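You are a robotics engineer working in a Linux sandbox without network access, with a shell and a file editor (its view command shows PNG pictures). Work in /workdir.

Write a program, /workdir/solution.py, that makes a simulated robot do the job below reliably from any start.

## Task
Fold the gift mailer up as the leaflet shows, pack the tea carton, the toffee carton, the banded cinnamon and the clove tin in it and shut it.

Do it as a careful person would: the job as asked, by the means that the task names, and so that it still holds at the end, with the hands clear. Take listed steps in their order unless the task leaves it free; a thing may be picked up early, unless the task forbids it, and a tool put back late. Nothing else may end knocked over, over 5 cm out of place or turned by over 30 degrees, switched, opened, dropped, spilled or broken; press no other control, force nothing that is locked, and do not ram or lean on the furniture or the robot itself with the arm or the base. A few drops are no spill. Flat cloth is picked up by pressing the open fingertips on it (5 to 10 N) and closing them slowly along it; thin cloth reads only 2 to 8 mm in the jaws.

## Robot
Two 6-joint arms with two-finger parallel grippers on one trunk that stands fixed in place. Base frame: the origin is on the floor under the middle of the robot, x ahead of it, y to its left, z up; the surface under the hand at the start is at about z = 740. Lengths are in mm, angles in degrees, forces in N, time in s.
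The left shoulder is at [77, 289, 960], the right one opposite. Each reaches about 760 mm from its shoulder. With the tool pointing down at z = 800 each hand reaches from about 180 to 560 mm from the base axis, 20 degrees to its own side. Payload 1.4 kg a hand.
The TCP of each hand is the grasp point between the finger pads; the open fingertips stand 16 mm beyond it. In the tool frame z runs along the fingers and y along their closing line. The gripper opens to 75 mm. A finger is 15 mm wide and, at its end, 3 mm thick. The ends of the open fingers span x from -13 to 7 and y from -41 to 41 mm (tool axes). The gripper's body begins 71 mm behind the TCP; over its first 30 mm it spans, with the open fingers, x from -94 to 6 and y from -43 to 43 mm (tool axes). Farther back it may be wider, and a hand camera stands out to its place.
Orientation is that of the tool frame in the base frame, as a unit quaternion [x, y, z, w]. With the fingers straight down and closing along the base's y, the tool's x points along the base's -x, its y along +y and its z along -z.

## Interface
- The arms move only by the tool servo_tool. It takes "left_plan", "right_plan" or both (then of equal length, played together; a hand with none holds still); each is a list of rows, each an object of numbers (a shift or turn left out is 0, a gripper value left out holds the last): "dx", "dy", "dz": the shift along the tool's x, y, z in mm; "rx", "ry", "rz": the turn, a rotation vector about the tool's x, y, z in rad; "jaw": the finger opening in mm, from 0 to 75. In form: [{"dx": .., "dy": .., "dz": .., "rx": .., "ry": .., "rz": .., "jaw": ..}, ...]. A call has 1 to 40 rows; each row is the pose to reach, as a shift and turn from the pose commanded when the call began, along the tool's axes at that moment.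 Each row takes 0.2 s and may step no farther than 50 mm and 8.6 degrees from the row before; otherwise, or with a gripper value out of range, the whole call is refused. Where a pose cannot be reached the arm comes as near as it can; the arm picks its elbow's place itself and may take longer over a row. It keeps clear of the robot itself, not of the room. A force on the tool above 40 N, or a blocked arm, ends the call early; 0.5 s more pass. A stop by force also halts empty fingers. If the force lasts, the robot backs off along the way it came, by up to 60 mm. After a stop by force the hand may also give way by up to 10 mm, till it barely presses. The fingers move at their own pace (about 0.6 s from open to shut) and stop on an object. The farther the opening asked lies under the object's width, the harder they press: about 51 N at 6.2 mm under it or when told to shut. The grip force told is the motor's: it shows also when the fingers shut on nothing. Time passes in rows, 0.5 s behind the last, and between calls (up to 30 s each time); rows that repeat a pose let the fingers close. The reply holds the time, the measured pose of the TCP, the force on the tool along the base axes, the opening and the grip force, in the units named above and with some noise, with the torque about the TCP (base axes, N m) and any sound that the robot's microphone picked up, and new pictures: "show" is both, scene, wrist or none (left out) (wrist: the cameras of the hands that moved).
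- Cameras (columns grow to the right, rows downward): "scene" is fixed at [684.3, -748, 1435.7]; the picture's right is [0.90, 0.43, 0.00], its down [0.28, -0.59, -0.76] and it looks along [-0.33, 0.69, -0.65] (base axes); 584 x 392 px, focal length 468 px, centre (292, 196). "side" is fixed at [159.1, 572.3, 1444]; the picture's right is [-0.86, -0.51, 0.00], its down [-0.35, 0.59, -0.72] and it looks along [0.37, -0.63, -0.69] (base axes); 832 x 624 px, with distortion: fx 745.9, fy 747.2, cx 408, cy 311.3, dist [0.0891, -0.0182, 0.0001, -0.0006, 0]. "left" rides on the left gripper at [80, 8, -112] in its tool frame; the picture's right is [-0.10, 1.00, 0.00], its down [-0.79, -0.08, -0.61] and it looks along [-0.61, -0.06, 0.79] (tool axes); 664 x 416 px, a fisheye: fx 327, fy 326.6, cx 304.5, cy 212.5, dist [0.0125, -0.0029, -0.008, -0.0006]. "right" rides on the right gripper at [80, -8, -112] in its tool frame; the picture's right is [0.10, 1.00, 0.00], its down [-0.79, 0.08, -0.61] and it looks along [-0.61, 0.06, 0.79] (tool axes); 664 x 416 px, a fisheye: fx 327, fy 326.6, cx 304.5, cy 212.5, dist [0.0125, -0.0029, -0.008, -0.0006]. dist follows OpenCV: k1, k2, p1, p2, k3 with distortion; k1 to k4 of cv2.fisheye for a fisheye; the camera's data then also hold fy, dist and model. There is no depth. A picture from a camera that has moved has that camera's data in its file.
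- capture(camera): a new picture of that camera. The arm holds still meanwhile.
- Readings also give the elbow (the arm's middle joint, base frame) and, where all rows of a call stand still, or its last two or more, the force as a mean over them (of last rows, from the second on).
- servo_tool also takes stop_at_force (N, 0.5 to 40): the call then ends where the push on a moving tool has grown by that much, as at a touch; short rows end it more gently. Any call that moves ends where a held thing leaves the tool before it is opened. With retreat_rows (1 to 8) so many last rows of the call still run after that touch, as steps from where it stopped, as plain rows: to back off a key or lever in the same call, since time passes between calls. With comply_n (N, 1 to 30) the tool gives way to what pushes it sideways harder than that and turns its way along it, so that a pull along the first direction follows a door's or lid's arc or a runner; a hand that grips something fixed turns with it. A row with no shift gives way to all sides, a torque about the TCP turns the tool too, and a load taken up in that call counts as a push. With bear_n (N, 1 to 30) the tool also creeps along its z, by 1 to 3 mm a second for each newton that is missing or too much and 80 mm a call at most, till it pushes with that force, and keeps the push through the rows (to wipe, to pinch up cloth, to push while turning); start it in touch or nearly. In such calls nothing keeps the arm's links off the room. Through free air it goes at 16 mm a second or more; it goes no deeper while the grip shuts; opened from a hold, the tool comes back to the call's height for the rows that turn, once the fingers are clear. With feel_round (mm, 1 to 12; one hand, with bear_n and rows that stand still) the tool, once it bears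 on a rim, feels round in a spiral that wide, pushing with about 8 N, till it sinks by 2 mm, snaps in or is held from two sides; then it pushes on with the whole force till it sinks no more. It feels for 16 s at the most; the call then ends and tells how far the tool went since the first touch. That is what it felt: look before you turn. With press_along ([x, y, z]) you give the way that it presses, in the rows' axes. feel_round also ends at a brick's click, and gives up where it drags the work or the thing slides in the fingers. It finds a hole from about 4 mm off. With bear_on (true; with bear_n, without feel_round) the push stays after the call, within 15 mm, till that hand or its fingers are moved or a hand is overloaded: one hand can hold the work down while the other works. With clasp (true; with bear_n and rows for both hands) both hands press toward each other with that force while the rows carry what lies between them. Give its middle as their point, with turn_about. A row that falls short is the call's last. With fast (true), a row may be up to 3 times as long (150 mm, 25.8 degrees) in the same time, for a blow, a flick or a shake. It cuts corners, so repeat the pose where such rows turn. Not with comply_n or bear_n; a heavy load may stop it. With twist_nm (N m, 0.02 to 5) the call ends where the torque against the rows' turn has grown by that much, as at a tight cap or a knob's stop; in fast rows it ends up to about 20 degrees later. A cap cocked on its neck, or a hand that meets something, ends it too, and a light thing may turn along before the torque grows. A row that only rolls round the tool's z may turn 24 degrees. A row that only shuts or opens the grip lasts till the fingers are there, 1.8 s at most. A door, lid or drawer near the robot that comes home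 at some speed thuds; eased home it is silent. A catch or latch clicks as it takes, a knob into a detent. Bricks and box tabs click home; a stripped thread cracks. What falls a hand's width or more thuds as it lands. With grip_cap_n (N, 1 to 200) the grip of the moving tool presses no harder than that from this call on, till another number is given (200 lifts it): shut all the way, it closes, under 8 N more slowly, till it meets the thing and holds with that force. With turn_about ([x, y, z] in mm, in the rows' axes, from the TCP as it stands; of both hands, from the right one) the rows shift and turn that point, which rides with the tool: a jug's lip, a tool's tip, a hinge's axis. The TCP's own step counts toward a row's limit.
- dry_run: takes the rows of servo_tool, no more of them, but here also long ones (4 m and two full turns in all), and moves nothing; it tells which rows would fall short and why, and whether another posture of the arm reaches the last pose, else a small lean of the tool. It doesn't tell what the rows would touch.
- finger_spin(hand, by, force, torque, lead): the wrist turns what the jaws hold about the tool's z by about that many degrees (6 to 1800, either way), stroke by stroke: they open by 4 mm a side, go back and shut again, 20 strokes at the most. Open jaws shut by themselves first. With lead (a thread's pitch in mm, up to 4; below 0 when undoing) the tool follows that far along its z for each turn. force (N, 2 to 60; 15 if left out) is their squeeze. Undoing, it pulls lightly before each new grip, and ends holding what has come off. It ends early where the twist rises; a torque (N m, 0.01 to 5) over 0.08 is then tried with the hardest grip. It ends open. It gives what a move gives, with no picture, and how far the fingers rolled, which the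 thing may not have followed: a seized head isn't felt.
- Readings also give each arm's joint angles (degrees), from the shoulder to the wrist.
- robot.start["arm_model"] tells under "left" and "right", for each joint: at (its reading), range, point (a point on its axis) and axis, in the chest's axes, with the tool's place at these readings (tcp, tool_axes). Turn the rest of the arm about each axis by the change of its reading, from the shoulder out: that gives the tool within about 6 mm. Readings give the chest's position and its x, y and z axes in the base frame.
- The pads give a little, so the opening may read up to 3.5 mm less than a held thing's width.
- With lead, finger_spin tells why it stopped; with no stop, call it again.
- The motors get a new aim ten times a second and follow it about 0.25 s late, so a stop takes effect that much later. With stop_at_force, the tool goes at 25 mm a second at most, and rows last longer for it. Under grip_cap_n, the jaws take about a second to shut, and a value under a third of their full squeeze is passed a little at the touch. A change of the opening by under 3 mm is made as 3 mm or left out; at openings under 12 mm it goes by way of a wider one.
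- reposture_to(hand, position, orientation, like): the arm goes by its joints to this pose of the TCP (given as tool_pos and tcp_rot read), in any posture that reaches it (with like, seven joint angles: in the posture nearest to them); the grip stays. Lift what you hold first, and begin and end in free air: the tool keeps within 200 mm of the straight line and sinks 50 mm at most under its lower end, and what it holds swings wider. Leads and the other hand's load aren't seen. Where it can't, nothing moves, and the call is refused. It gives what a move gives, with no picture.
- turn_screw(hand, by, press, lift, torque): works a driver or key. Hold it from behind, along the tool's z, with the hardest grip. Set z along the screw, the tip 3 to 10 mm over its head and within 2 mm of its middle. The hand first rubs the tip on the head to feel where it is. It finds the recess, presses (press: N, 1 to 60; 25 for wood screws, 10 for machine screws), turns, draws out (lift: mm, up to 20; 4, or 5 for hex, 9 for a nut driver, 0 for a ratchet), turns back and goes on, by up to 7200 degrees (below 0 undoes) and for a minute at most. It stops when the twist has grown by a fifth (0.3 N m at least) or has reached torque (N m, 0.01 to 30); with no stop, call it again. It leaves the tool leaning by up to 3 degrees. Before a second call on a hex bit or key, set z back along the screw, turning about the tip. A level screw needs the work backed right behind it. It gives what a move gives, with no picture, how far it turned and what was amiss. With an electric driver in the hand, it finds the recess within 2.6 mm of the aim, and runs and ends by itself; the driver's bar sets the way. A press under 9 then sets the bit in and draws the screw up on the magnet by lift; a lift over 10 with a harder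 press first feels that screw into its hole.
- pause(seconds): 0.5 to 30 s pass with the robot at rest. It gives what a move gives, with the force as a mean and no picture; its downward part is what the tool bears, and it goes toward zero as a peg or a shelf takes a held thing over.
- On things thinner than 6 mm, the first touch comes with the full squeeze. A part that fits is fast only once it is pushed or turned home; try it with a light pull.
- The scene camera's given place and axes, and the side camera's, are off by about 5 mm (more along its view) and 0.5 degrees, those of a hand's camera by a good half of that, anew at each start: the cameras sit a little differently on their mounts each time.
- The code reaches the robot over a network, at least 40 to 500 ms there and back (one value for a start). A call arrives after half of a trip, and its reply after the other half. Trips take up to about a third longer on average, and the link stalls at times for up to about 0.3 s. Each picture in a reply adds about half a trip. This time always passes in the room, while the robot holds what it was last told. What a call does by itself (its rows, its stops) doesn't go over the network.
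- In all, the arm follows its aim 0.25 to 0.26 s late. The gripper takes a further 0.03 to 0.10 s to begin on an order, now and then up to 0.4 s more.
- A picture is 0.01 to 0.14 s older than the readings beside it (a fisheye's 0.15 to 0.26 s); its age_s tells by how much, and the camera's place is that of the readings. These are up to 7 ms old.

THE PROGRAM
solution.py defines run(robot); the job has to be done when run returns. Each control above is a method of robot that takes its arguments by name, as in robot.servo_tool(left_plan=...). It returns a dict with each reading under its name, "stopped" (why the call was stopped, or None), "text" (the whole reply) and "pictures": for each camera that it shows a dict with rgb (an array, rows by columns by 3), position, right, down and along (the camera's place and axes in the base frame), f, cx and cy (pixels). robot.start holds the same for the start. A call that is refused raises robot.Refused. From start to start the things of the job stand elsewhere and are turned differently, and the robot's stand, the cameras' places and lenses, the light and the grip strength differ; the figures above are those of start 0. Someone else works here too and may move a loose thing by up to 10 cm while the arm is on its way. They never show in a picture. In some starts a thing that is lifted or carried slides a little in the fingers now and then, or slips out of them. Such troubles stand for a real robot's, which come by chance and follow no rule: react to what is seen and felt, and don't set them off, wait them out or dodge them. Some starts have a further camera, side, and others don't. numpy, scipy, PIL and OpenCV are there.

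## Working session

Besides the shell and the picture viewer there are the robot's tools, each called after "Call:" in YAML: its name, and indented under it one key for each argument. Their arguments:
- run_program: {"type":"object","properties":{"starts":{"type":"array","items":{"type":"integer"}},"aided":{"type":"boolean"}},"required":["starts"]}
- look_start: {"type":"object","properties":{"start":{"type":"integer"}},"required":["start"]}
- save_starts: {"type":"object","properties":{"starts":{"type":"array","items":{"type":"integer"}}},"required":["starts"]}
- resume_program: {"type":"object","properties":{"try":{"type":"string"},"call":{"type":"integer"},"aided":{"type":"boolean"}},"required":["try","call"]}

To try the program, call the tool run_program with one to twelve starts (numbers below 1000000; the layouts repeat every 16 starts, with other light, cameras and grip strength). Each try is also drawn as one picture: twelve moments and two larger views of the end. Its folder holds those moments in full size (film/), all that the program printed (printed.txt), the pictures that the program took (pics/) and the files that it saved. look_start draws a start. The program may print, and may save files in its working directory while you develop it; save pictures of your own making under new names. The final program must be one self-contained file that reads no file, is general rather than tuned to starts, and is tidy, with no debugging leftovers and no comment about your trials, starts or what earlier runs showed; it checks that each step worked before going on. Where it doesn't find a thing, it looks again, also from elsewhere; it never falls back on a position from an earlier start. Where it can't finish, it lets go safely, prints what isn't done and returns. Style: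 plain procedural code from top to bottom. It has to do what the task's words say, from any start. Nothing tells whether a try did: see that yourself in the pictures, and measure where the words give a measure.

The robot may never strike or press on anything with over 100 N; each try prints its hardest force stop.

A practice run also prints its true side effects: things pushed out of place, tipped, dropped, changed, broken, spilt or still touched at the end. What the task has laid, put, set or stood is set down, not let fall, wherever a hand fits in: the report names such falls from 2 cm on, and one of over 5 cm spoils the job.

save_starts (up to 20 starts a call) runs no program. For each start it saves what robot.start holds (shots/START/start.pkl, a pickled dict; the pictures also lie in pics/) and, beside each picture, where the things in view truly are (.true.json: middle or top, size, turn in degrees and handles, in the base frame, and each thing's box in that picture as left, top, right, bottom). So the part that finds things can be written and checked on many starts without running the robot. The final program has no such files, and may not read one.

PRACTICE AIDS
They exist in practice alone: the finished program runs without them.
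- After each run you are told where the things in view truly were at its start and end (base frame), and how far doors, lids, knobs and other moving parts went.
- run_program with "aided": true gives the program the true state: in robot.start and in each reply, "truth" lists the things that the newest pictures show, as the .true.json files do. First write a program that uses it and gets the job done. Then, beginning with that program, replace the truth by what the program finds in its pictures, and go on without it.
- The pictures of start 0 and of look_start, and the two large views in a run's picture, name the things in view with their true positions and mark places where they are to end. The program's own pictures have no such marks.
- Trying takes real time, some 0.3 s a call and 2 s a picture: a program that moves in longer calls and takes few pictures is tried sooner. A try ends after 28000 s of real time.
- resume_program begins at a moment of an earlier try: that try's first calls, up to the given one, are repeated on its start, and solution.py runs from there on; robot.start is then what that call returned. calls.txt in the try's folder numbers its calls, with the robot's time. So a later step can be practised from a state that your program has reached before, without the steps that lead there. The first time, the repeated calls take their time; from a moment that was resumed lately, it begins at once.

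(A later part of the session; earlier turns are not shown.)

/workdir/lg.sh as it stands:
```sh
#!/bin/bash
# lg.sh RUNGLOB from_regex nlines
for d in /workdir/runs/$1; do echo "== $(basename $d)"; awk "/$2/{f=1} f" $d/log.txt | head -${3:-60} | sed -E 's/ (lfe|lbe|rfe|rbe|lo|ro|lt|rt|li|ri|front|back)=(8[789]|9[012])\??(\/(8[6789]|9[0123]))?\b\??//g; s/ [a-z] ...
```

```bash
cd /workdir && ./lg.sh '081_start16' 'SAVED lay' 22 170; ./lg.sh '081_start17' 'SAVED raise_front_e' 8 170; grep -h 'goal\|^shut\|^rolled' runs/081_start*/log.txt | cut -c1-110; sed -n 3,8p runs/081_start29/log.txt | cut -c1-250
```

```text
== 081_start16
SAVED lay_blank call 73 t 144.8 [397 -12 1][394.5 -12.9 1.3]
f 15ri 210 0.2 mis 0.004 [397 -12 1][393.5 -12.8 1.2]
shut r [-92.7 -70.7 -0.4] F [ 0.3 0.4 -21.6] w 59.8 [393 -13 1]
rolled r [-80.4 -71.7 19.3] F [ 2.2 0.8 -20.4] w 58.8 [393 -13 1] front=43
f 16le, 17ri, 18sc 1494 0.24 mis 0.001 [390 -15 1][388.8 -15.8 0.6] front=16?/15
SAVED raise_front_edge call 86 t 183.2 [390 -15 1][388.8 -15.8 0.6] front=16?/15
behind r [-93.6 -37. 11.3] F [-0.5 -1.2 1.4] w 74.5 [390 -15 1] front=16
scooped r [-57.9 -38.6 51.2] F [ 4.7 -0.1 1.9] w 74.9 [393 -16 1 t7] front=37 back=7
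RECOVER the right fingers missed the card
f 19le, 20ri, 21sc 1781 0.26 mis 0.001 [435 -3 3][432.3 -4. 3.2] front=33/33
NOT DONE {front: 87, back: 22}
f 22le 432 0.36 mis 0.003 [435 -3 3][432.2 -3.5 3.2] front=33/33
(dragged, 12, ([-47.3, 4.3, 2.8])) l [-55.2 7.5 1. ] F [ -5.1 0.8 -10.3] w 74.9 [395 1 3] front=33
f 23le, 24ri, 25sc 1926 0.26 mis 0.000 [394 1 3][392.6 -0.1 2.5] front=33/32
f 26le, 27ri, 28sc 1587 0.26 mis 0.001 [394 1 3][392.6 0. 2.5] front=33?/32
behind r [-85.7 -35.4 32.3] F [ 0.5 0.6 -1.1] w 74.9 [394 1 3] front=33
scooped r [-40.8 -35.3 60.6] F [ 3.3 0.9 -0.2] w 74.9 [395 1 3 t2] front=65 back=2
pinched r [-60.3 -36.6 42. ] F [ 1.1 1.3 -3.9] w 2.8 [396 1 3] front=81
f 29le, 30ri 399 0.61 mis 0.001 [404 2 2][399.2 1.3 2.4] front=80/80 back=22/21
front max r [-10.6 -40.6 15.7] F [ 6. -0. -17.3] w 21.0 [406 2 3] front=147 back=22 lfe=-28 rfe=-28
f 31le, 32ri, 33sc 654 0.75 mis 0.090 [411 2 3 t23][425.3 4. 2.7]/77 back=22?/-5 lfe=-13/-6 rfe=-13/-5
f 31le, 32ri, 33sc 529 1.11 mis 0.084 [411 2 3 t23][432. 4.8 2.9] back=22?/-4 lfe=-13/-9 rfe=-13/-11
== 081_start17
SAVED raise_front_edge call 121 t 252.2 [402 -3 1][404.4 -4.3 0.5] front=15?/12
behind r [-95.4 -35.5 10.5] F [ 0.3 -0.2 0.2] w 74.8 [402 -3 1] front=15
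scooped r [-60.7 -40.1 50.7] F [5.2 0.4 1.1] w 75.1 [406 -5 2 t7] front=31 back=7
RECOVER the right fingers missed the card
f 27le, 28ri, 29sc 1460 0.32 mis 0.001 [448 4 2][450.7 2.3 2. ] front=19?/18
NOT DONE {front: 87, back: 22}
f 30le 349 0.29 mis 0.003 [448 4 2][450.2 1.8 2. ] front=19/18
(dragged, 12, ([-50.3, -2.8, 2.8])) l [-55.4 1.2 0.7] F [ -5.5 -0. -10.1] w 75.1 [412 0 3] front=19
goal [436.   0.   0.]
shut r [-92.7 -70.7  -0.4] F [  0.3   0.4 -21.6] w 59.8 [393 -13 1]
rolled r [-80.4 -71.7  19.3] F [  2.2   0.8 -20.4] w 58.8 [393 -13 1] front=43
goal [452.   0.   0.]
shut r [-94.4 -74.2  -0.6] F [  0.2   0.4 -20.7] w 58.0 [403 -1 1]
rolled r [-83.7 -73.   19.9] F [  2.6   1.  -20.4] w 57.7 [403 -1 1] front=40
goal [436.   0.   0.]
goal [436.   0.   0.]
shut r [-93.3 -71.9   0.7] F [  0.3   0.3 -21.2] w 59.9 [388 -4 2]
rolled r [-81.5 -71.2  22.7] F [  1.5   0.5 -22.1] w 58.6 [388 -4 2] front=44
goal [436.   0.   0.]
goal [436.   0.   0.]
shut r [-92.4 -73.7   1.5] F [  0.2   0.5 -20.7] w 58.6 [385 1 1]
rolled r [-81.5 -72.2  24.8] F [  1.6   1.  -22.2] w 58.3 [385 1 1] front=42
goal [384.   0.   0.]
goal [348.   0.   0.]
goal [448.   0.   0.]
goal [392.   0.   0.]
  fit ['3le', '4ri', '5le', '6ri'] 1820 0.28 mis 0.001 [307 -25 30][303.7 -27.8  30.7]
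goal [392.   0.   0.]
seen tea carton [226.  313.  740.   75.6] [235.0, 311.0, 750.0] -104.0
!! servo_tool None left hand out of reach, approached as far as the arm can: row 1 (row 1: the arm would meet the robot's body; short by 5.0 mm and 0.0 degrees) | left joints allow a turn about the tool's z of: [130.0, 0.0]
RECOVER a move ended early (out of reach)
seen tea carton [225.5 313.5 740.   75.6] [235.0, 311.0, 750.0] -104.0
```

```bash
cd /workdir && for s in 16 17 21 22 26; do echo $s; sed -n '/SAVED clear/,/SAVED lay\|RECOVER/p' runs/081_start$s/log.txt | grep -v "fit \['[0-9]*[lr][ei]'\]" | sed -E "s/  +/ /g; s/fit \[[^]]*\] [0-9]+ [0-9.]+ mis/f/; s/array//g; s/ F \[[^]]*\] w [0-9.]+//; s/np.[a-z0-9]+//g" | cut -c1-130; done; grep -h 'front max' runs/081*/log.txt | cut -c1-120
```

```text
16
SAVED clear_table call 46 t 92.4 [407 -79 4][404.5 -79.9 3.7]
('dragged', 12, ([40.2, 89.3, 2.8])) r [40.9 90.4 0.7] [397 -12 3]
 f 0.000 [397 -12 3][394.8 -11.9 3.3]
('swing', 'right', ([ 56.7, -219.8, 0. ]), 3, (4.8)) r [ 62.8 -221.2 2.9] [397 -12 3]
('swing', 'right', ([ 56.7, -219.8, 0. ]), 3, (1.0)) r [ 47.9 -220.8 3.1] [396 -11 1]
 f 0.000 [397 -12 1][394.5 -12.9 1.3]
SAVED lay_blank call 73 t 144.8 [397 -12 1][394.5 -12.9 1.3]
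17
SAVED clear_table call 54 t 109.5 [431 -209 22][ 432.1 -210.1 22.2]
('dragged', 12, ([110.3, 215.2, 2.8])) r [109.8 212.3 2.3] [408 -46 21]
 f 0.001 [407 -44 21][409.3 -44.9 20.5]
('swing', 'right', ([ 56.7, -219.8, 0. ]), 20, (4.1)) r [ -6.5 -217. 2.6] [395 -40 7]
('swing', 'right', ([ 56.7, -219.8, 0. ]), 20, (0.8)) r [ -19. -213.5 2.3] [394 -38 4]
 f 0.001 [394 -39 4][395.7 -40.8 3.8]
('dragged', 12, ([65.9, 42.6, 2.8])) l [68.3 48.9 1.2] [408 -1 3]
 f 0.001 [408 -1 3][410.4 -3.2 3.2]
('swing', 'right', ([ 56.7, -219.8, 0. ]), 3, (4.5)) r [ 61.6 -222.1 2.3] [408 -1 3]
('swing', 'right', ([ 56.7, -219.8, 0. ]), 3, (0.6)) r [ 46.6 -223.1 2.2] [407 0 1]
 f 0.001 [407 -1 1][408.8 -2.5 1.1]
SAVED lay_blank call 108 t 214.7 [407 -1 1][408.8 -2.5 1.1]
21
SAVED clear_table call 58 t 120.9 [356 -14 31][355.4 -13.3 30.7]
('dragged', 12, ([ 85.5, -34.4, 2.8])) l [ 89.9 -34.1 2. ] [394 -19 31]
 f 0.000 [395 -19 31][395.4 -18.2 30.7]
('swing', 'right', ([ 56.7, -219.8, 0. ]), 31, (5.6)) r [ -38.6 -206. 6. ] [376 -14 10]
('swing', 'right', ([ 56.7, -219.8, 0. ]), 31, (1.3)) r [ -53.9 -199.6 5.9] [373 -12 6]
('swing', 'right', ([ 56.7, -219.8, 0. ]), 31, (0.3)) r [ -57.2 -197.2 5.9] [373 -11 5]
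 f 0.000 [374 -12 5][374. -11. 4.7]
('swing', 'right', ([ 56.7, -219.8, 0. ]), 5, (6.2)) r [ 62.4 -221.6 6.1] [375 -13 5]
('swing', 'right', ([ 56.7, -219.8, 0. ]), 5, (1.0)) r [ 42.1 -222.1 5.7] [372 -12 2]
 f 0.000 [372 -12 2][372.5 -11. 1.7]
('dragged', 12, ([71.6, 10.4, 2.8])) l [75.9 14.3 0.1] [390 -3 2]
 f 0.000 [391 -3 2][391.5 -1.9 1.9]
SAVED lay_blank call 113 t 234.1 [391 -3 2][391.5 -1.9 1.9]
22
SAVED clear_table call 61 t 129.8 [573 -241 -164][ 570.8 -239.6 -164.2]
('dragged', 12, ([ 72.5, -307.3, 2.8])) r [ 72.3 -309.4 2.9] [486 -23 -168]
 f 0.000 [486 -23 -168][ 484.1 -22. -167.5]
('swing', 'left', ([ -58.1, -191.5, 0. ]), 44, (6.2)) l [ 82. -221.3 4. ] [462 0 -134]
('swing', 'left', ([ -58.1, -191.5, 0. ]), 44, (0.4)) l [ 103.9 -216. 3.7] [459 2 -128]
 f 0.001 [459 3 -128][ 457.5 3.6 -127.6]
RECOVER no edge of the blank can be pushed
26
SAVED clear_table call 46 t 89.2 [492 -68 173][489. -67.9 172.9]
('dragged', 12, ([ 54.8, -71.7, 2.8])) r [ 54.2 -71.2 2.2] [495 -13 173]
 f 0.001 [494 -12 173][491.1 -11.8 173.1]
('swing', 'right', ([-58.1, 191.5, 0. ]), 52, (5.9)) r [113. 211.9 5. ] [467 -37 132]
('swing', 'right', ([-58.1, 191.5, 0. ]), 52, (1.5)) r [128.8 205.3 5.4] [465 -39 128]
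('swing', 'right', ([-58.1, 191.5, 0. ]), 52, (0.5)) r [132.4 203.8 5.3] [465 -39 126]
 f 0.001 [465 -40 126][461.6 -41.2 126.5]
('swing', 'right', ([-58.5, 183.4, 0. ]), 4, (6.1)) r [-69. 185.6 5.5] [465 -40 126]
('swing', 'right', ([-58.5, 183.4, 0. ]), 4, (1.7)) r [-51.8 188.9 5.8] [465 -40 126]
('swing', 'right', ([-58.5, 183.4, 0. ]), 4, (-0.1)) r [-45.9 192. 5.3] [464 -41 125]
 f 0.001 [465 -41 125][461.3 -43.4 124.7]
RECOVER no edge of the blank can be pushed
front max r [-10.6 -40.6  15.7] F [  6.   -0.  -17.3] w 21.0 [406 2 3] front=147 back=22 lfe=-28 rfe=-28
front max r [ -7.3 -40.   21.1] F [  5.3   0.7 -19.1] w 21.0 [413 6 3] front=160 back=19 lfe=-74 rfe=-74
front max r [-14.2 -41.2  19.5] F [  6.3  -0.1 -17.6] w 21.1 [408 3 3] front=147 back=21 lfe=-28 rfe=-28
```

```bash
cd /workdir; ls; wc -l parts/*; cat parts/10_model.py parts/20_see.py
```

```text
D.py
F.py
L.py
V.py
__pycache__
build.py
dev.py
kin.py
last.sh
lg.sh
lib0.py
log.txt
parts
pics
runs
s0.pkl
shots
show.py
sm.sh
solution.py
start0
  205 parts/10_model.py
  313 parts/20_see.py
  112 parts/25_find.py
  242 parts/30_move.py
   70 parts/35_goods.py
  287 parts/40_arrange.py
  288 parts/50_fold.py
   38 parts/60_pack.py
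   84 parts/70_shut.py
  186 parts/80_steps.py
   16 parts/90_run.py
 1841 total
import re
from contextlib import suppress
from copy import deepcopy

import cv2
import numpy as np
from scipy.ndimage import (binary_opening, distance_transform_edt, gaussian_filter,
                           gaussian_filter1d, label, map_coordinates)
from scipy.spatial.transform import Rotation

TABLE = 740.0
CARD = 2.8
X, Y, Z = np.eye(3)
SIDE = {"left": 1, "right": -1}
OTHER = {"left": "right", "right": "left"}


def unit(vector):
    return vector / (np.linalg.norm(vector, axis=-1, keepdims=True) + 1e-12)


def dot(a, b):
    return np.sum(a * b, axis=-1)


def turn(axis, degrees):
    x, y, z = axis
    cross = np.array([[0, -z, y], [z, 0, -x], [-y, x, 0]])
    angle = np.radians(degrees)
    return np.eye(3) + np.sin(angle) * cross + (1 - np.cos(angle)) * cross @ cross


def wrap(degrees, period=360):
    return (degrees + period / 2) % period - period / 2


# ---------------------------------------------------------------- the arms

JOINT_POINTS = np.array([[60, 0, 960], [80, 0, 960], [80, 0, 1224], [325, 0, 1284],
                         [325, 0, 1210], [325, 0, 1174.0]]) - 300 * Y
JOINT_AXES = np.array([Z, Y, Y, Y, -X, -Z])
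JOINT_ZERO = np.array([0, 0, 90, 90, 90, 0.0])
JOINT_LOW = np.array([-148, -88, 2, -88, 2, -118.0])
JOINT_HIGH = np.array([173, 118, 175, 88, 178, 118.0])
TOOL_ZERO = np.array([281, -300, 1043.7])
TOOL_DOWN = np.diag([-1, 1, -1.0])


def forward(hand, joints):
    """TCP, tool axes, and a point on and the direction of each joint's axis."""
    rot, shift, points, axes = np.eye(3), np.zeros(3), [], []
    for point, axis, angle in zip(JOINT_POINTS, JOINT_AXES, joints - JOINT_ZERO):
        points.append(rot @ point + shift)
        axes.append(rot @ axis)
        step = turn(axis, angle)
        shift = shift + rot @ (point - step @ point)
        rot = rot @ step
    mirror = np.diag([1, -SIDE[hand], 1])
    return (mirror @ (rot @ TOOL_ZERO + shift), mirror @ rot @ TOOL_DOWN @ mirror,
            np.array(points) @ mirror, -SIDE[hand] * np.array(axes) @ mirror)


def inverse(hand, position, rot):
    """Joint angles for a tool pose, and the room left to the nearest limit."""
    mirror = np.diag([1, -SIDE[hand], 1])
    position, rot = mirror @ position, mirror @ rot @ mirror
    wrist = position - 166.3 * rot[:, 2] - 44 * rot[:, 0] - JOINT_POINTS[0]
    swing = np.degrees(np.arctan2(wrist[1], wrist[0]))
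    rot = turn(Z, -swing) @ rot
    pitch = np.arctan2(-rot[0, 2], -rot[2, 2])
    lean = -np.degrees(np.arcsin(np.clip(rot[1, 2], -1, 1)))
    rest = (turn(Y, np.degrees(pitch)) @ turn(-X, lean)).T @ rot @ TOOL_DOWN
    out = np.hypot(wrist[0], wrist[1]) - 20 + 74 * np.sin(pitch)
    up = wrist[2] + 74 * np.cos(pitch)
    upper, fore, span = 264, np.hypot(245, 60), np.hypot(out, up)
    bend = np.arccos(np.clip((span**2 - upper**2 - fore**2) / (2 * upper * fore), -1, 1))
    shoulder = np.arctan2(out, up) - np.arctan2(fore * np.sin(bend), upper + fore * np.cos(bend))
    elbow = bend + np.arctan2(60, 245)
    joints = np.r_[swing, np.degrees([shoulder, elbow, pitch + np.pi - shoulder - elbow]),
                   90 + lean, -np.degrees(np.arctan2(rest[1, 0], rest[0, 0]))]
    return joints, min((joints - JOINT_LOW).min(), (JOINT_HIGH - joints).min(),
                       upper + fore - span)


# -------------------------------------------------------------- the mailer
# Its own axes: x from the front wall to the lid, y to the left, z up.

def mirrored(half):
    return half + [(x, -y) for x, y in half[::-1]]


def lay_out_panels():
    """Each panel's parent, its way out from its crease, that crease's place, and its outline."""
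    panels = {
        "base": (None, X, 0, mirrored([(-56.5, 103.2), (56.5, 103.2)])),
        "front": ("base", -X, 56.5, mirrored(
            [(-56.5, 100), (-119.2, 100), (-119.2, 10), (-113, 8), (-109.5, 3)])),
        "back": ("base", X, 56.5, mirrored([(56.5, 100), (119.5, 100)])),
        "lid": ("back", X, 119.5, mirrored([(119.5, 92), (229.5, 92)])),
        "tuck": ("lid", X, 229.5, mirrored(
            [(229.5, 87.8), (264, 87.8), (275, 85), (283.5, 77), (286.3, 66)])),
    }
    ear = np.array([(59, 100), (59, 152), (102, 152), (115.6, 128), (117, 100)])
    wing = [(120, 92), (124.4, 104.4), (135, 120.3), (152, 135.4), (171, 146), (204, 146),
            (223.6, 92)]
    inner = [(54, 173), (51, 233.7), (41, 233.7), (39, 236.5), (21, 236.5), (19, 233.7)]
    for side, sign in SIDE.items():
        for name, parent, crease, outline in [
            ("front ear", "front", 100, ear * (-1, 1)),
            ("back ear", "back", 100, ear),
            ("wing", "lid", 92, wing),
            ("outer", "base", 103.2,
             [(58.2, 103.2), (58.2, 166.3), (-58.2, 166.3), (-58.2, 103.2)]),
            ("top", side + " outer", 166.3, [(54, 166.3), (54, 173), (-54, 173), (-54, 166.3)]),
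            ("inner", side + " top", 173, inner + [(-x, y) for x, y in inner[::-1]]),
        ]:
            panels[f"{side} {name}"] = (parent, sign * Y, crease, np.array(outline) * (1, sign))
    return panels


PANELS = lay_out_panels()
NAMES = list(PANELS)
PARENTS = [NAMES.index(panel[0]) if panel[0] else -1 for panel in PANELS.values()]
SLOTS = [np.array([(18.3, 94.3), (41.7, 94.3), (41.7, 98.7), (18.3, 98.7)]) * (a, b)
         for a in (1, -1) for b in (1, -1)]


def draw_blank():
    """The flat blank as a map of panel numbers, two cells a millimetre."""
    chart = np.full((1200, 1200), -1, np.int16)
    shapes = [(panel[3], number) for number, panel in enumerate(PANELS.values())]
    for outline, number in shapes + [(slot, -1) for slot in SLOTS]:
        cv2.fillPoly(chart, [np.int32(np.round(np.array(outline) * 2 + 600))], number)
    return chart


BLANK = draw_blank()


def panel_at(flat):
    cell = np.clip(np.round(flat[..., :2] * 2 + 600), 0, 1199).astype(int)
    return BLANK[cell[..., 1], cell[..., 0]]


def sample_edges():
    """Points along all edges: panel, place, outward normal, and whether it is a crease."""
    rows = []
    shapes = [(panel[3], number) for number, panel in enumerate(PANELS.values())]
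    for outline, number in shapes + [(slot, 0) for slot in SLOTS]:
        corners = np.c_[np.array(outline, float), np.zeros(len(outline))]
        for a, b in zip(corners, np.roll(corners, -1, axis=0)):
            count = int(np.linalg.norm(b - a) / 4)
            for point in a + np.outer((np.arange(count) + 0.5) / max(count, 1), b - a):
                normal = unit(np.cross(b - a, Z))
                if panel_at(point - 1.5 * normal) != number:
                    normal = -normal
                beyond = panel_at(point + 1.5 * normal)
                if beyond < 0 or PARENTS[beyond] != number:
                    rows.append((number, point, normal, beyond >= 0 and beyond == PARENTS[number]))
    return [np.array(column) for column in zip(*rows)]


def sample_rims():
    """Points round each panel, close enough for its outline to bend in a fisheye picture."""
    rows = []
    for number, panel in enumerate(PANELS.values()):
        corners = np.c_[np.array(panel[3], float), np.zeros(len(panel[3]))]
        for a, b in zip(corners, np.roll(corners, -1, axis=0)):
            count = 1 + int(np.linalg.norm(b - a) / 30)
            rows += [(number, point) for point in np.linspace(a, b, count, endpoint=False)]
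    return [np.array(column) for column in zip(*rows)]


EDGE_PANEL, EDGE_POINT, EDGE_NORMAL, EDGE_CREASE = sample_edges()
RIM_PANEL, RIM_POINT = sample_rims()

# What is estimated: the mailer's place, its creases, and the errors of joints and cameras.
PLACE = slice(0, 3)
CREASE = {name: 2 + number for number, name in enumerate(NAMES) if number}
BUILD = {"left": slice(19, 32), "right": slice(32, 45)}
PLAY = {"left": slice(45, 51), "right": slice(51, 57)}
MOUNT = {"left": slice(57, 63), "right": slice(63, 69), "scene": slice(69, 75),
         "side": slice(75, 81)}


def panel_frames(values):
    """For each panel the turn and shift that take the flat blank to the room."""
    rots = [turn(Z, values[2])]
    shifts = [np.array([values[0], values[1], TABLE + CARD / 2])]
    for name, parent in zip(NAMES[1:], PARENTS[1:]):
        out, crease = PANELS[name][1:3]
        step = turn((out[1], -out[0], 0), values[CREASE[name]])
        shifts.append(shifts[parent] + rots[parent] @ (out - step @ out) * crease)
        rots.append(rots[parent] @ step)
    return np.array(rots), np.array(shifts)


def card_hits(frames, eye, points):
    """How far from the eye each ray through the points meets each panel (inf for a miss)."""
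    rots, shifts = frames
    eyes = np.einsum("kji,kj->ki", rots, eye - shifts)[:, None]
    rays = np.einsum("kji,nj->kni", rots, unit(points - eye))
    far = -eyes[..., 2] / (rays[..., 2] + 1e-9)
    hit = panel_at(eyes + far[..., None] * rays) == np.arange(len(NAMES))[:, None]
    return np.where(hit & (far > 0), far, np.inf)


# ------------------------------------------------------------------ seeing

HUES = {"table": (-0.135, 0.015), "card": (0.07, 0.085), "grey": (0, 0.015),
        "tea carton": (-0.135, 0.14), "toffee carton": (0.28, 0.03),
        "banded cinnamon": (0.17, 0.11), "clove tin": (0.11, 0.24)}
KIND = {name: number for number, name in enumerate(HUES)}
JOINT_PLAY = np.array([0.1, 0.12, 0.12, 0.25, 0.25, 0.25])
BACKLASH = np.array([0.17, 0.08, 0.06, 0.06, 0.1, 0.06])
belief = {}
arms = {}


def start_belief():
    build = [1, 1.5, 1.5, 2.5, 1.5, 1.5, 5, 5, 5, 3, 3, 0.7, 0.7]
    spread = np.r_[300, 300, 90, np.full(16, 0.2), build, build, JOINT_PLAY, JOINT_PLAY,
                   np.tile([2.5, 2.5, 4, 0.35, 0.35, 0.35], 2), np.tile([5, 5, 8, 0.5, 0.5, 0.5], 2)]
    belief.update(values=np.zeros(len(spread)), cover=np.diag(spread**2))


def assume(index, value, spread):
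    """Forget what was known of some estimates and start them anew."""
    belief["values"][index] = value
    belief["cover"][index, :] = belief["cover"][:, index] = 0
    doubt(index, spread)


def doubt(index, spread):
    index = np.arange(len(belief["values"]))[index]
    belief["cover"][index, index] += np.square(spread)


def folded(crease):
    return belief["values"][CREASE[crease]]


def true_tool(hand, joints, values):
    """Where the tool really is: the joints' zeros, the arm's seat and its links are all off."""
    error = values[BUILD[hand]]
    position, rot, points, axes = forward(hand, joints + error[:6] + values[PLAY[hand]])
    slides = np.vstack([X, Y, Z, unit(points[2] - points[1]), unit(points[3] - points[2])])
    seat = turn(X, error[11]) @ turn(Y, error[12])
    position = points[0] + seat @ (position + error[6:11] @ slides - points[0])
    return position, seat @ rot, points, axes, slides


def take_view(name, picture):
    """A picture with its hue, what each pixel shows, and the joints behind it."""
    rgb = gaussian_filter(picture["rgb"].astype(np.float32), (0.7, 0.7, 0))
    light = rgb.sum(axis=2) + 20
    hue = (rgb[..., :2] - rgb[..., 1:]) / light[..., None]
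    off = np.array([np.hypot(hue[..., 0] - a, hue[..., 1] - b) for a, b in HUES.values()])
    view = dict(picture, name=name, hue=hue, light=light, kind=np.uint8(off.argmin(axis=0)),
                card=np.uint8((off[KIND["card"]] < 0.045) & (light > 80)),
                table=np.uint8(off[KIND["table"]] < 0.06))
    if name in SIDE:
        arm = arms[name]
        view.update(read=forward(name, arm["read"]), joints=arm["read"] - arm["way"] * BACKLASH)
    return view


def true_camera(view, values):
    """A camera's place and axes, with the estimated errors taken out."""
    name = view["name"]
    eye, axes = np.array(view["position"]), np.c_[view["right"], view["down"], view["along"]]
    if name in SIDE:
        position, rot = true_tool(name, view["joints"], values)[:2]
        change = rot @ view["read"][1].T
        eye, axes = position + change @ (eye - view["read"][0]), change @ axes
    error = values[MOUNT[name]]
    return eye + axes @ error[:3], axes @ Rotation.from_rotvec(np.radians(error[3:])).as_matrix()


def project(view, camera, points):
    local = (points - camera[0]) @ camera[1]
    radius = np.hypot(local[..., 0], local[..., 1]) + 1e-9
    angle = np.arctan2(radius, local[..., 2])
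    k = view.get("dist", np.zeros(5))
    if view.get("model") == "fisheye":
        bent = np.minimum(angle, 1.3) * np.polyval(np.r_[k[::-1], 1], np.minimum(angle, 1.3)**2)
    else:
        bent = np.tan(np.minimum(angle, 0.9))
        bent = bent * (1 + k[0] * bent**2 + k[1] * bent**4)
    focal = np.array([view["f"], view.get("fy", view["f"])])
    return local[..., :2] * (bent / radius)[..., None] * focal + (view["cx"], view["cy"])


def read(image, pixels, order=1):
    return map_coordinates(image, [pixels[..., 1], pixels[..., 0]], order=order,
                           output=np.float32, cval=0)


def visible_edges(values, eye):
    """The mailer's edge points in sight: panel, place, way across, and what lies behind."""
    frames = rots, shifts = panel_frames(values)
    rot = rots[EDGE_PANEL]
    points = np.einsum("nij,nj->ni", rot, EDGE_POINT) + shifts[EDGE_PANEL]
    normal, face = np.einsum("nij,nj->ni", rot, EDGE_NORMAL), rot[:, :, 2]
    ray = unit(points - eye)
    across = unit(np.cross(np.cross(face, normal), ray))
    across *= np.sign(dot(across, normal))[:, None]
    hidden = card_hits(frames, eye, points).min(axis=0) < dot(points - eye, ray) - 5
    free = np.isinf(card_hits(frames, eye, points + 4 * across).min(axis=0)) & ~EDGE_CREASE
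    skin = np.where(free | (dot(normal, ray) > 0), np.sign(dot(across, face)), 0)
    skin = np.where(EDGE_CREASE, -np.sign(dot(face, ray)), skin)
    points = points + face * (skin * CARD / 2)[:, None]
    return EDGE_PANEL[~hidden], points[~hidden], across[~hidden], free[~hidden]


def match_edges(view, values, reach):
    """Find the edges within reach pixels of where they are expected; the misses are in mm."""
    camera = true_camera(view, values)
    panel, points, across, free = visible_edges(values, camera[0])
    pixels = project(view, camera, points)
    way = project(view, camera, points + across) - pixels
    scale = np.linalg.norm(way, axis=1) + 1e-9
    steps = np.arange(-reach - 5, reach + 5.1, 0.5)
    lines = pixels[:, None] + steps[:, None] * unit(way)[:, None]
    card, table = read(view["card"], lines, 0), read(view["table"], lines, 0)
    inside = np.maximum(card[:, :-20], card[:, 4:-16])
    red = read(view["hue"][..., 0], lines)
    rim = (red[:, 7:-13] - red[:, 13:-7]) * inside * np.maximum(table[:, 20:], table[:, 16:-4])
    shade = np.log(read(view["light"], lines) + 1)
    line = gaussian_filter1d(np.abs(shade[:, 8:-12] - shade[:, 12:-8]), 3, axis=1)
    line *= inside * np.maximum(card[:, 20:], card[:, 16:-4]) * (reach <= 6)
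    strength = np.where(free[:, None], rim / 0.07, line / 0.04)
    best = strength.argmax(axis=1)
    near = np.abs(np.arange(strength.shape[1]) - best[:, None]) <= 4
    weight = near * np.maximum(strength - 0.6 * strength.max(axis=1, keepdims=True), 0)
    miss = weight @ steps[10:-10] / (weight.sum(axis=1) + 1e-9) / scale
    found = (strength.max(axis=1) > 1) & (best > 0) & (best < strength.shape[1] - 1)
    noise = np.where(free, 0.4, 1.2) + 1 / scale
    return panel[found], points[found], across[found], miss[found], noise[found], scale[found]


def sensitivity(view, values, points, across, panel=None):
    """How far the points seem to shift across their edges for a unit of each estimate."""
    def lever(point, axis):
        return np.radians(dot(across, np.cross(axis, points - point)))

    name = view["name"]
    table = np.zeros((len(points), len(values)))
    eye, axes = true_camera(view, values)
    table[:, MOUNT[name]] = -np.c_[across @ axes, np.transpose([lever(eye, a) for a in axes.T])]
    if panel is None:
        return table
    if name in SIDE:
        pivots, axes, slides = true_tool(name, view["joints"], values)[2:]
        table[:, PLAY[name]] = -np.transpose([lever(*joint) for joint in zip(pivots, axes)])
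        table[:, BUILD[name]] = np.c_[table[:, PLAY[name]], -across @ slides.T,
                                      -lever(pivots[0], X), -lever(pivots[0], Y)]
    rots, shifts = panel_frames(values)
    table[:, PLACE] = np.c_[across[:, :2], lever(shifts[0], Z)]
    chain = panel.copy()
    while chain.max(initial=0) > 0:
        for number in np.unique(chain[chain > 0]):
            out, crease = PANELS[NAMES[number]][1:3]
            swing = lever(rots[number] @ out * crease + shifts[number],
                          rots[number] @ np.cross(out, Z))
            table[chain == number, CREASE[NAMES[number]]] = swing[chain == number]
        chain = np.where(chain > 0, np.take(PARENTS, chain), 0)
    return table


def covered(view, camera, values):
    """How much card and how much table lies inside the mailer's outline, in square mm."""
    rots, shifts = panel_frames(values)
    points = np.einsum("nij,nj->ni", rots[RIM_PANEL], RIM_POINT) + shifts[RIM_PANEL]
    rims = np.int32(np.round(project(view, camera, points) * 16))
    mask = np.zeros(view["card"].shape, np.uint8)
    for number in range(len(NAMES)):
        cv2.fillPoly(mask, [rims[RIM_PANEL == number]], 255, shift=4)
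    scale = view["f"] / np.linalg.norm(camera[0] - at(0, 0, 0))
    return np.array([cv2.countNonZero(mask & view[kind]) for kind in ("card", "table")]) / scale**2


def misfit(views):
    """The share of the mailer's outline through which the table shows."""
    values = belief["values"]
    card, table = sum(covered(view, true_camera(view, values), values) for view in views)
    return (table + 100) / (card + table + 100)


def fit_outline(views):
    """Move the much doubted estimates till the mailer's outline covers the card that is seen."""
    start, spread = belief["values"].copy(), np.sqrt(np.diag(belief["cover"]))
    loose = np.flatnonzero(spread[:len(NAMES) + 2] > 3.5)
    cameras = [true_camera(view, start) for view in views]

    def score(values):
        card, table = sum(covered(view, camera, values) for view, camera in zip(views, cameras))
        return card - table - 25 * np.sum(((values - start) / spread)**2)

    best = start
    for size in (0.8, 0.5, 0.3, 0.2, 0.1, 0.1):
        for index in loose:
            trials = best + np.outer(np.arange(-3, 4) * size * spread[index],
                                     np.arange(len(best)) == index)
            best = max(trials, key=score)
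    return best


def fit_views(views, reaches=(12, 6, 4, 3, 3)):
    """Improve the belief by the edges in these views."""
    prior, values = np.linalg.inv(belief["cover"]), fit_outline(views)
    for reach in reaches:
        found = [match_edges(view, values, reach) for view in views]
        table = np.vstack([sensitivity(view, values, points, across, panel)
                           for view, (panel, points, across, *_) in zip(views, found)])
        miss, noise, scale = (np.concatenate(column) for column in list(zip(*found))[3:])
        step = np.zeros(len(values))
        for width in (reach / 2, reach / 4, reach / 5):
            weight = 1 / (1 + ((miss - table @ step) * scale / width)**2) / (2 * noise)**2
            known = prior + table.T @ (table * weight[:, None])
            step = np.linalg.solve(known, table.T @ (weight * miss)
                                   + prior @ (belief["values"] - values))
        values += step
    belief.update(values=values, cover=np.linalg.inv(known))
    return len(miss), np.median(np.abs(miss - table @ step) * scale)


def support(view, values):
    """How well a view bears out the mailer's edges and outline."""
    camera = true_camera(view, values)
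    points, across = visible_edges(values, camera[0])[1:3]
    pixels = project(view, camera, points)
    way = project(view, camera, points + across) - pixels
    lines = pixels[:, None] + np.arange(-2.5, 3)[:, None] * unit(way)[:, None]
    contrast = (np.ptp(np.log(read(view["light"], lines) + 1), axis=1)
                + 2 * np.ptp(read(view["hue"][..., 0], lines), axis=1))
    shown = read(view["card"] | view["table"], lines, 0).mean(axis=1) > 0.5
    weight = shown * np.minimum(np.linalg.norm(way, axis=1), 1)
    return weight @ (np.minimum(contrast / 0.2, 1) - 0.45) + covered(view, camera, values) @ (1, -1) / 200


def find_crease(views, crease):
    """The angle of a crease, searched for over its whole range."""
    def score(angle):
        values = belief["values"].copy()
        values[CREASE[crease]] = angle
        return sum(support(view, values) for view in views) + 4 * (abs(angle - folded(crease)) < 10)

    return max(folded(crease) % 5 + np.arange(-25, 115, 5), key=score)


def fit_mailer(views, creases):
    """Fit views in which some creases may be anywhere, and the mailer may have been moved."""
    before = deepcopy(belief)
    for spread in ((4, 4, 2), (40, 40, 12), (80, 80, 30)):
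        found = {}
        for _ in range(3):
            belief.update(deepcopy(before))
            doubt(PLACE, spread)
            for crease, angle in found.items():
                assume(CREASE[crease], angle, 3)
            fit_views(views)
            changed = {crease: angle for crease in creases
                       if abs((angle := find_crease(views, crease)) - folded(crease)) > 11}
            if not changed:
                break
            say('   rescan',changed)
            found.update(changed)
        if misfit(views) < 0.025:
            return True
    belief.update(before)
    return False


def measure(table, miss, noise):
    """Improve the belief by measurements with these sensitivities."""
    cover = belief["cover"]
    gain = cover @ table.T @ np.linalg.inv(table @ cover @ table.T + noise**2 * np.eye(len(miss)))
    belief.update(values=belief["values"] + gain @ miss, cover=cover - gain @ table @ cover)


def find_fingertip(brightness, pixel):
    """The middle of the topmost part of the dark finger near a pixel."""
    column, row = np.int32(pixel) - (28, 32)
    patch = brightness[row:row + 58, column:column + 57].astype(float)
    dark, light = np.percentile(patch[-8:], 10), np.percentile(patch[:24], 25)
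    share = np.clip((light - patch) / (light - dark + 1e-6) * 2 - 0.5, 0, 1)
    solid = cv2.morphologyEx(np.uint8(share > 0.5), cv2.MORPH_OPEN, np.ones((3, 3)))
    count, labels = cv2.connectedComponents(solid)
    if count < 2 or light < dark + 25:
        return None
    finger = labels == np.bincount(labels[-1], minlength=count)[1:].argmax() + 1
    if finger[:3].any() or not 120 < finger.sum() < 1600:
        return None
    share *= cv2.dilate(np.uint8(finger), np.ones((5, 5)))
    above = np.cumsum(share.sum(axis=1)) - share.sum(axis=1)
    share *= np.clip((30 - above) / (share.sum(axis=1) + 1e-6), 0, 1)[:, None]
    return np.tensordot(np.indices(share.shape)[::-1], share) / share.sum() + (column, row)


def fit_fingertips(views):
    """Learn how a hand's camera sits from the open fingertips, which are dark in all its views."""
    view, values = views[-1], belief["values"]
    brightness = np.max([view["rgb"] for view in views], axis=(0, 3))
    position, rot = true_tool(view["name"], view["joints"], values)[:2]
    camera = true_camera(view, values)
    tables, misses = [], []
    for point in position + np.array([[5, -38.9, 15], [5, 38.9, 15]]) @ rot.T:
        pixel = project(view, camera, point)
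        seen = find_fingertip(brightness, pixel)
        if seen is None:
            return False
        across = aim(point - camera[0], camera[1][:, 0]).T[:2]
        misses.append(np.linalg.solve((project(view, camera, point + across) - pixel).T,
                                      seen - pixel))
        tables.append(sensitivity(view, values, np.array([point, point]), across))
    measure(np.vstack(tables), np.concatenate(misses), 0.3)
    return True
```

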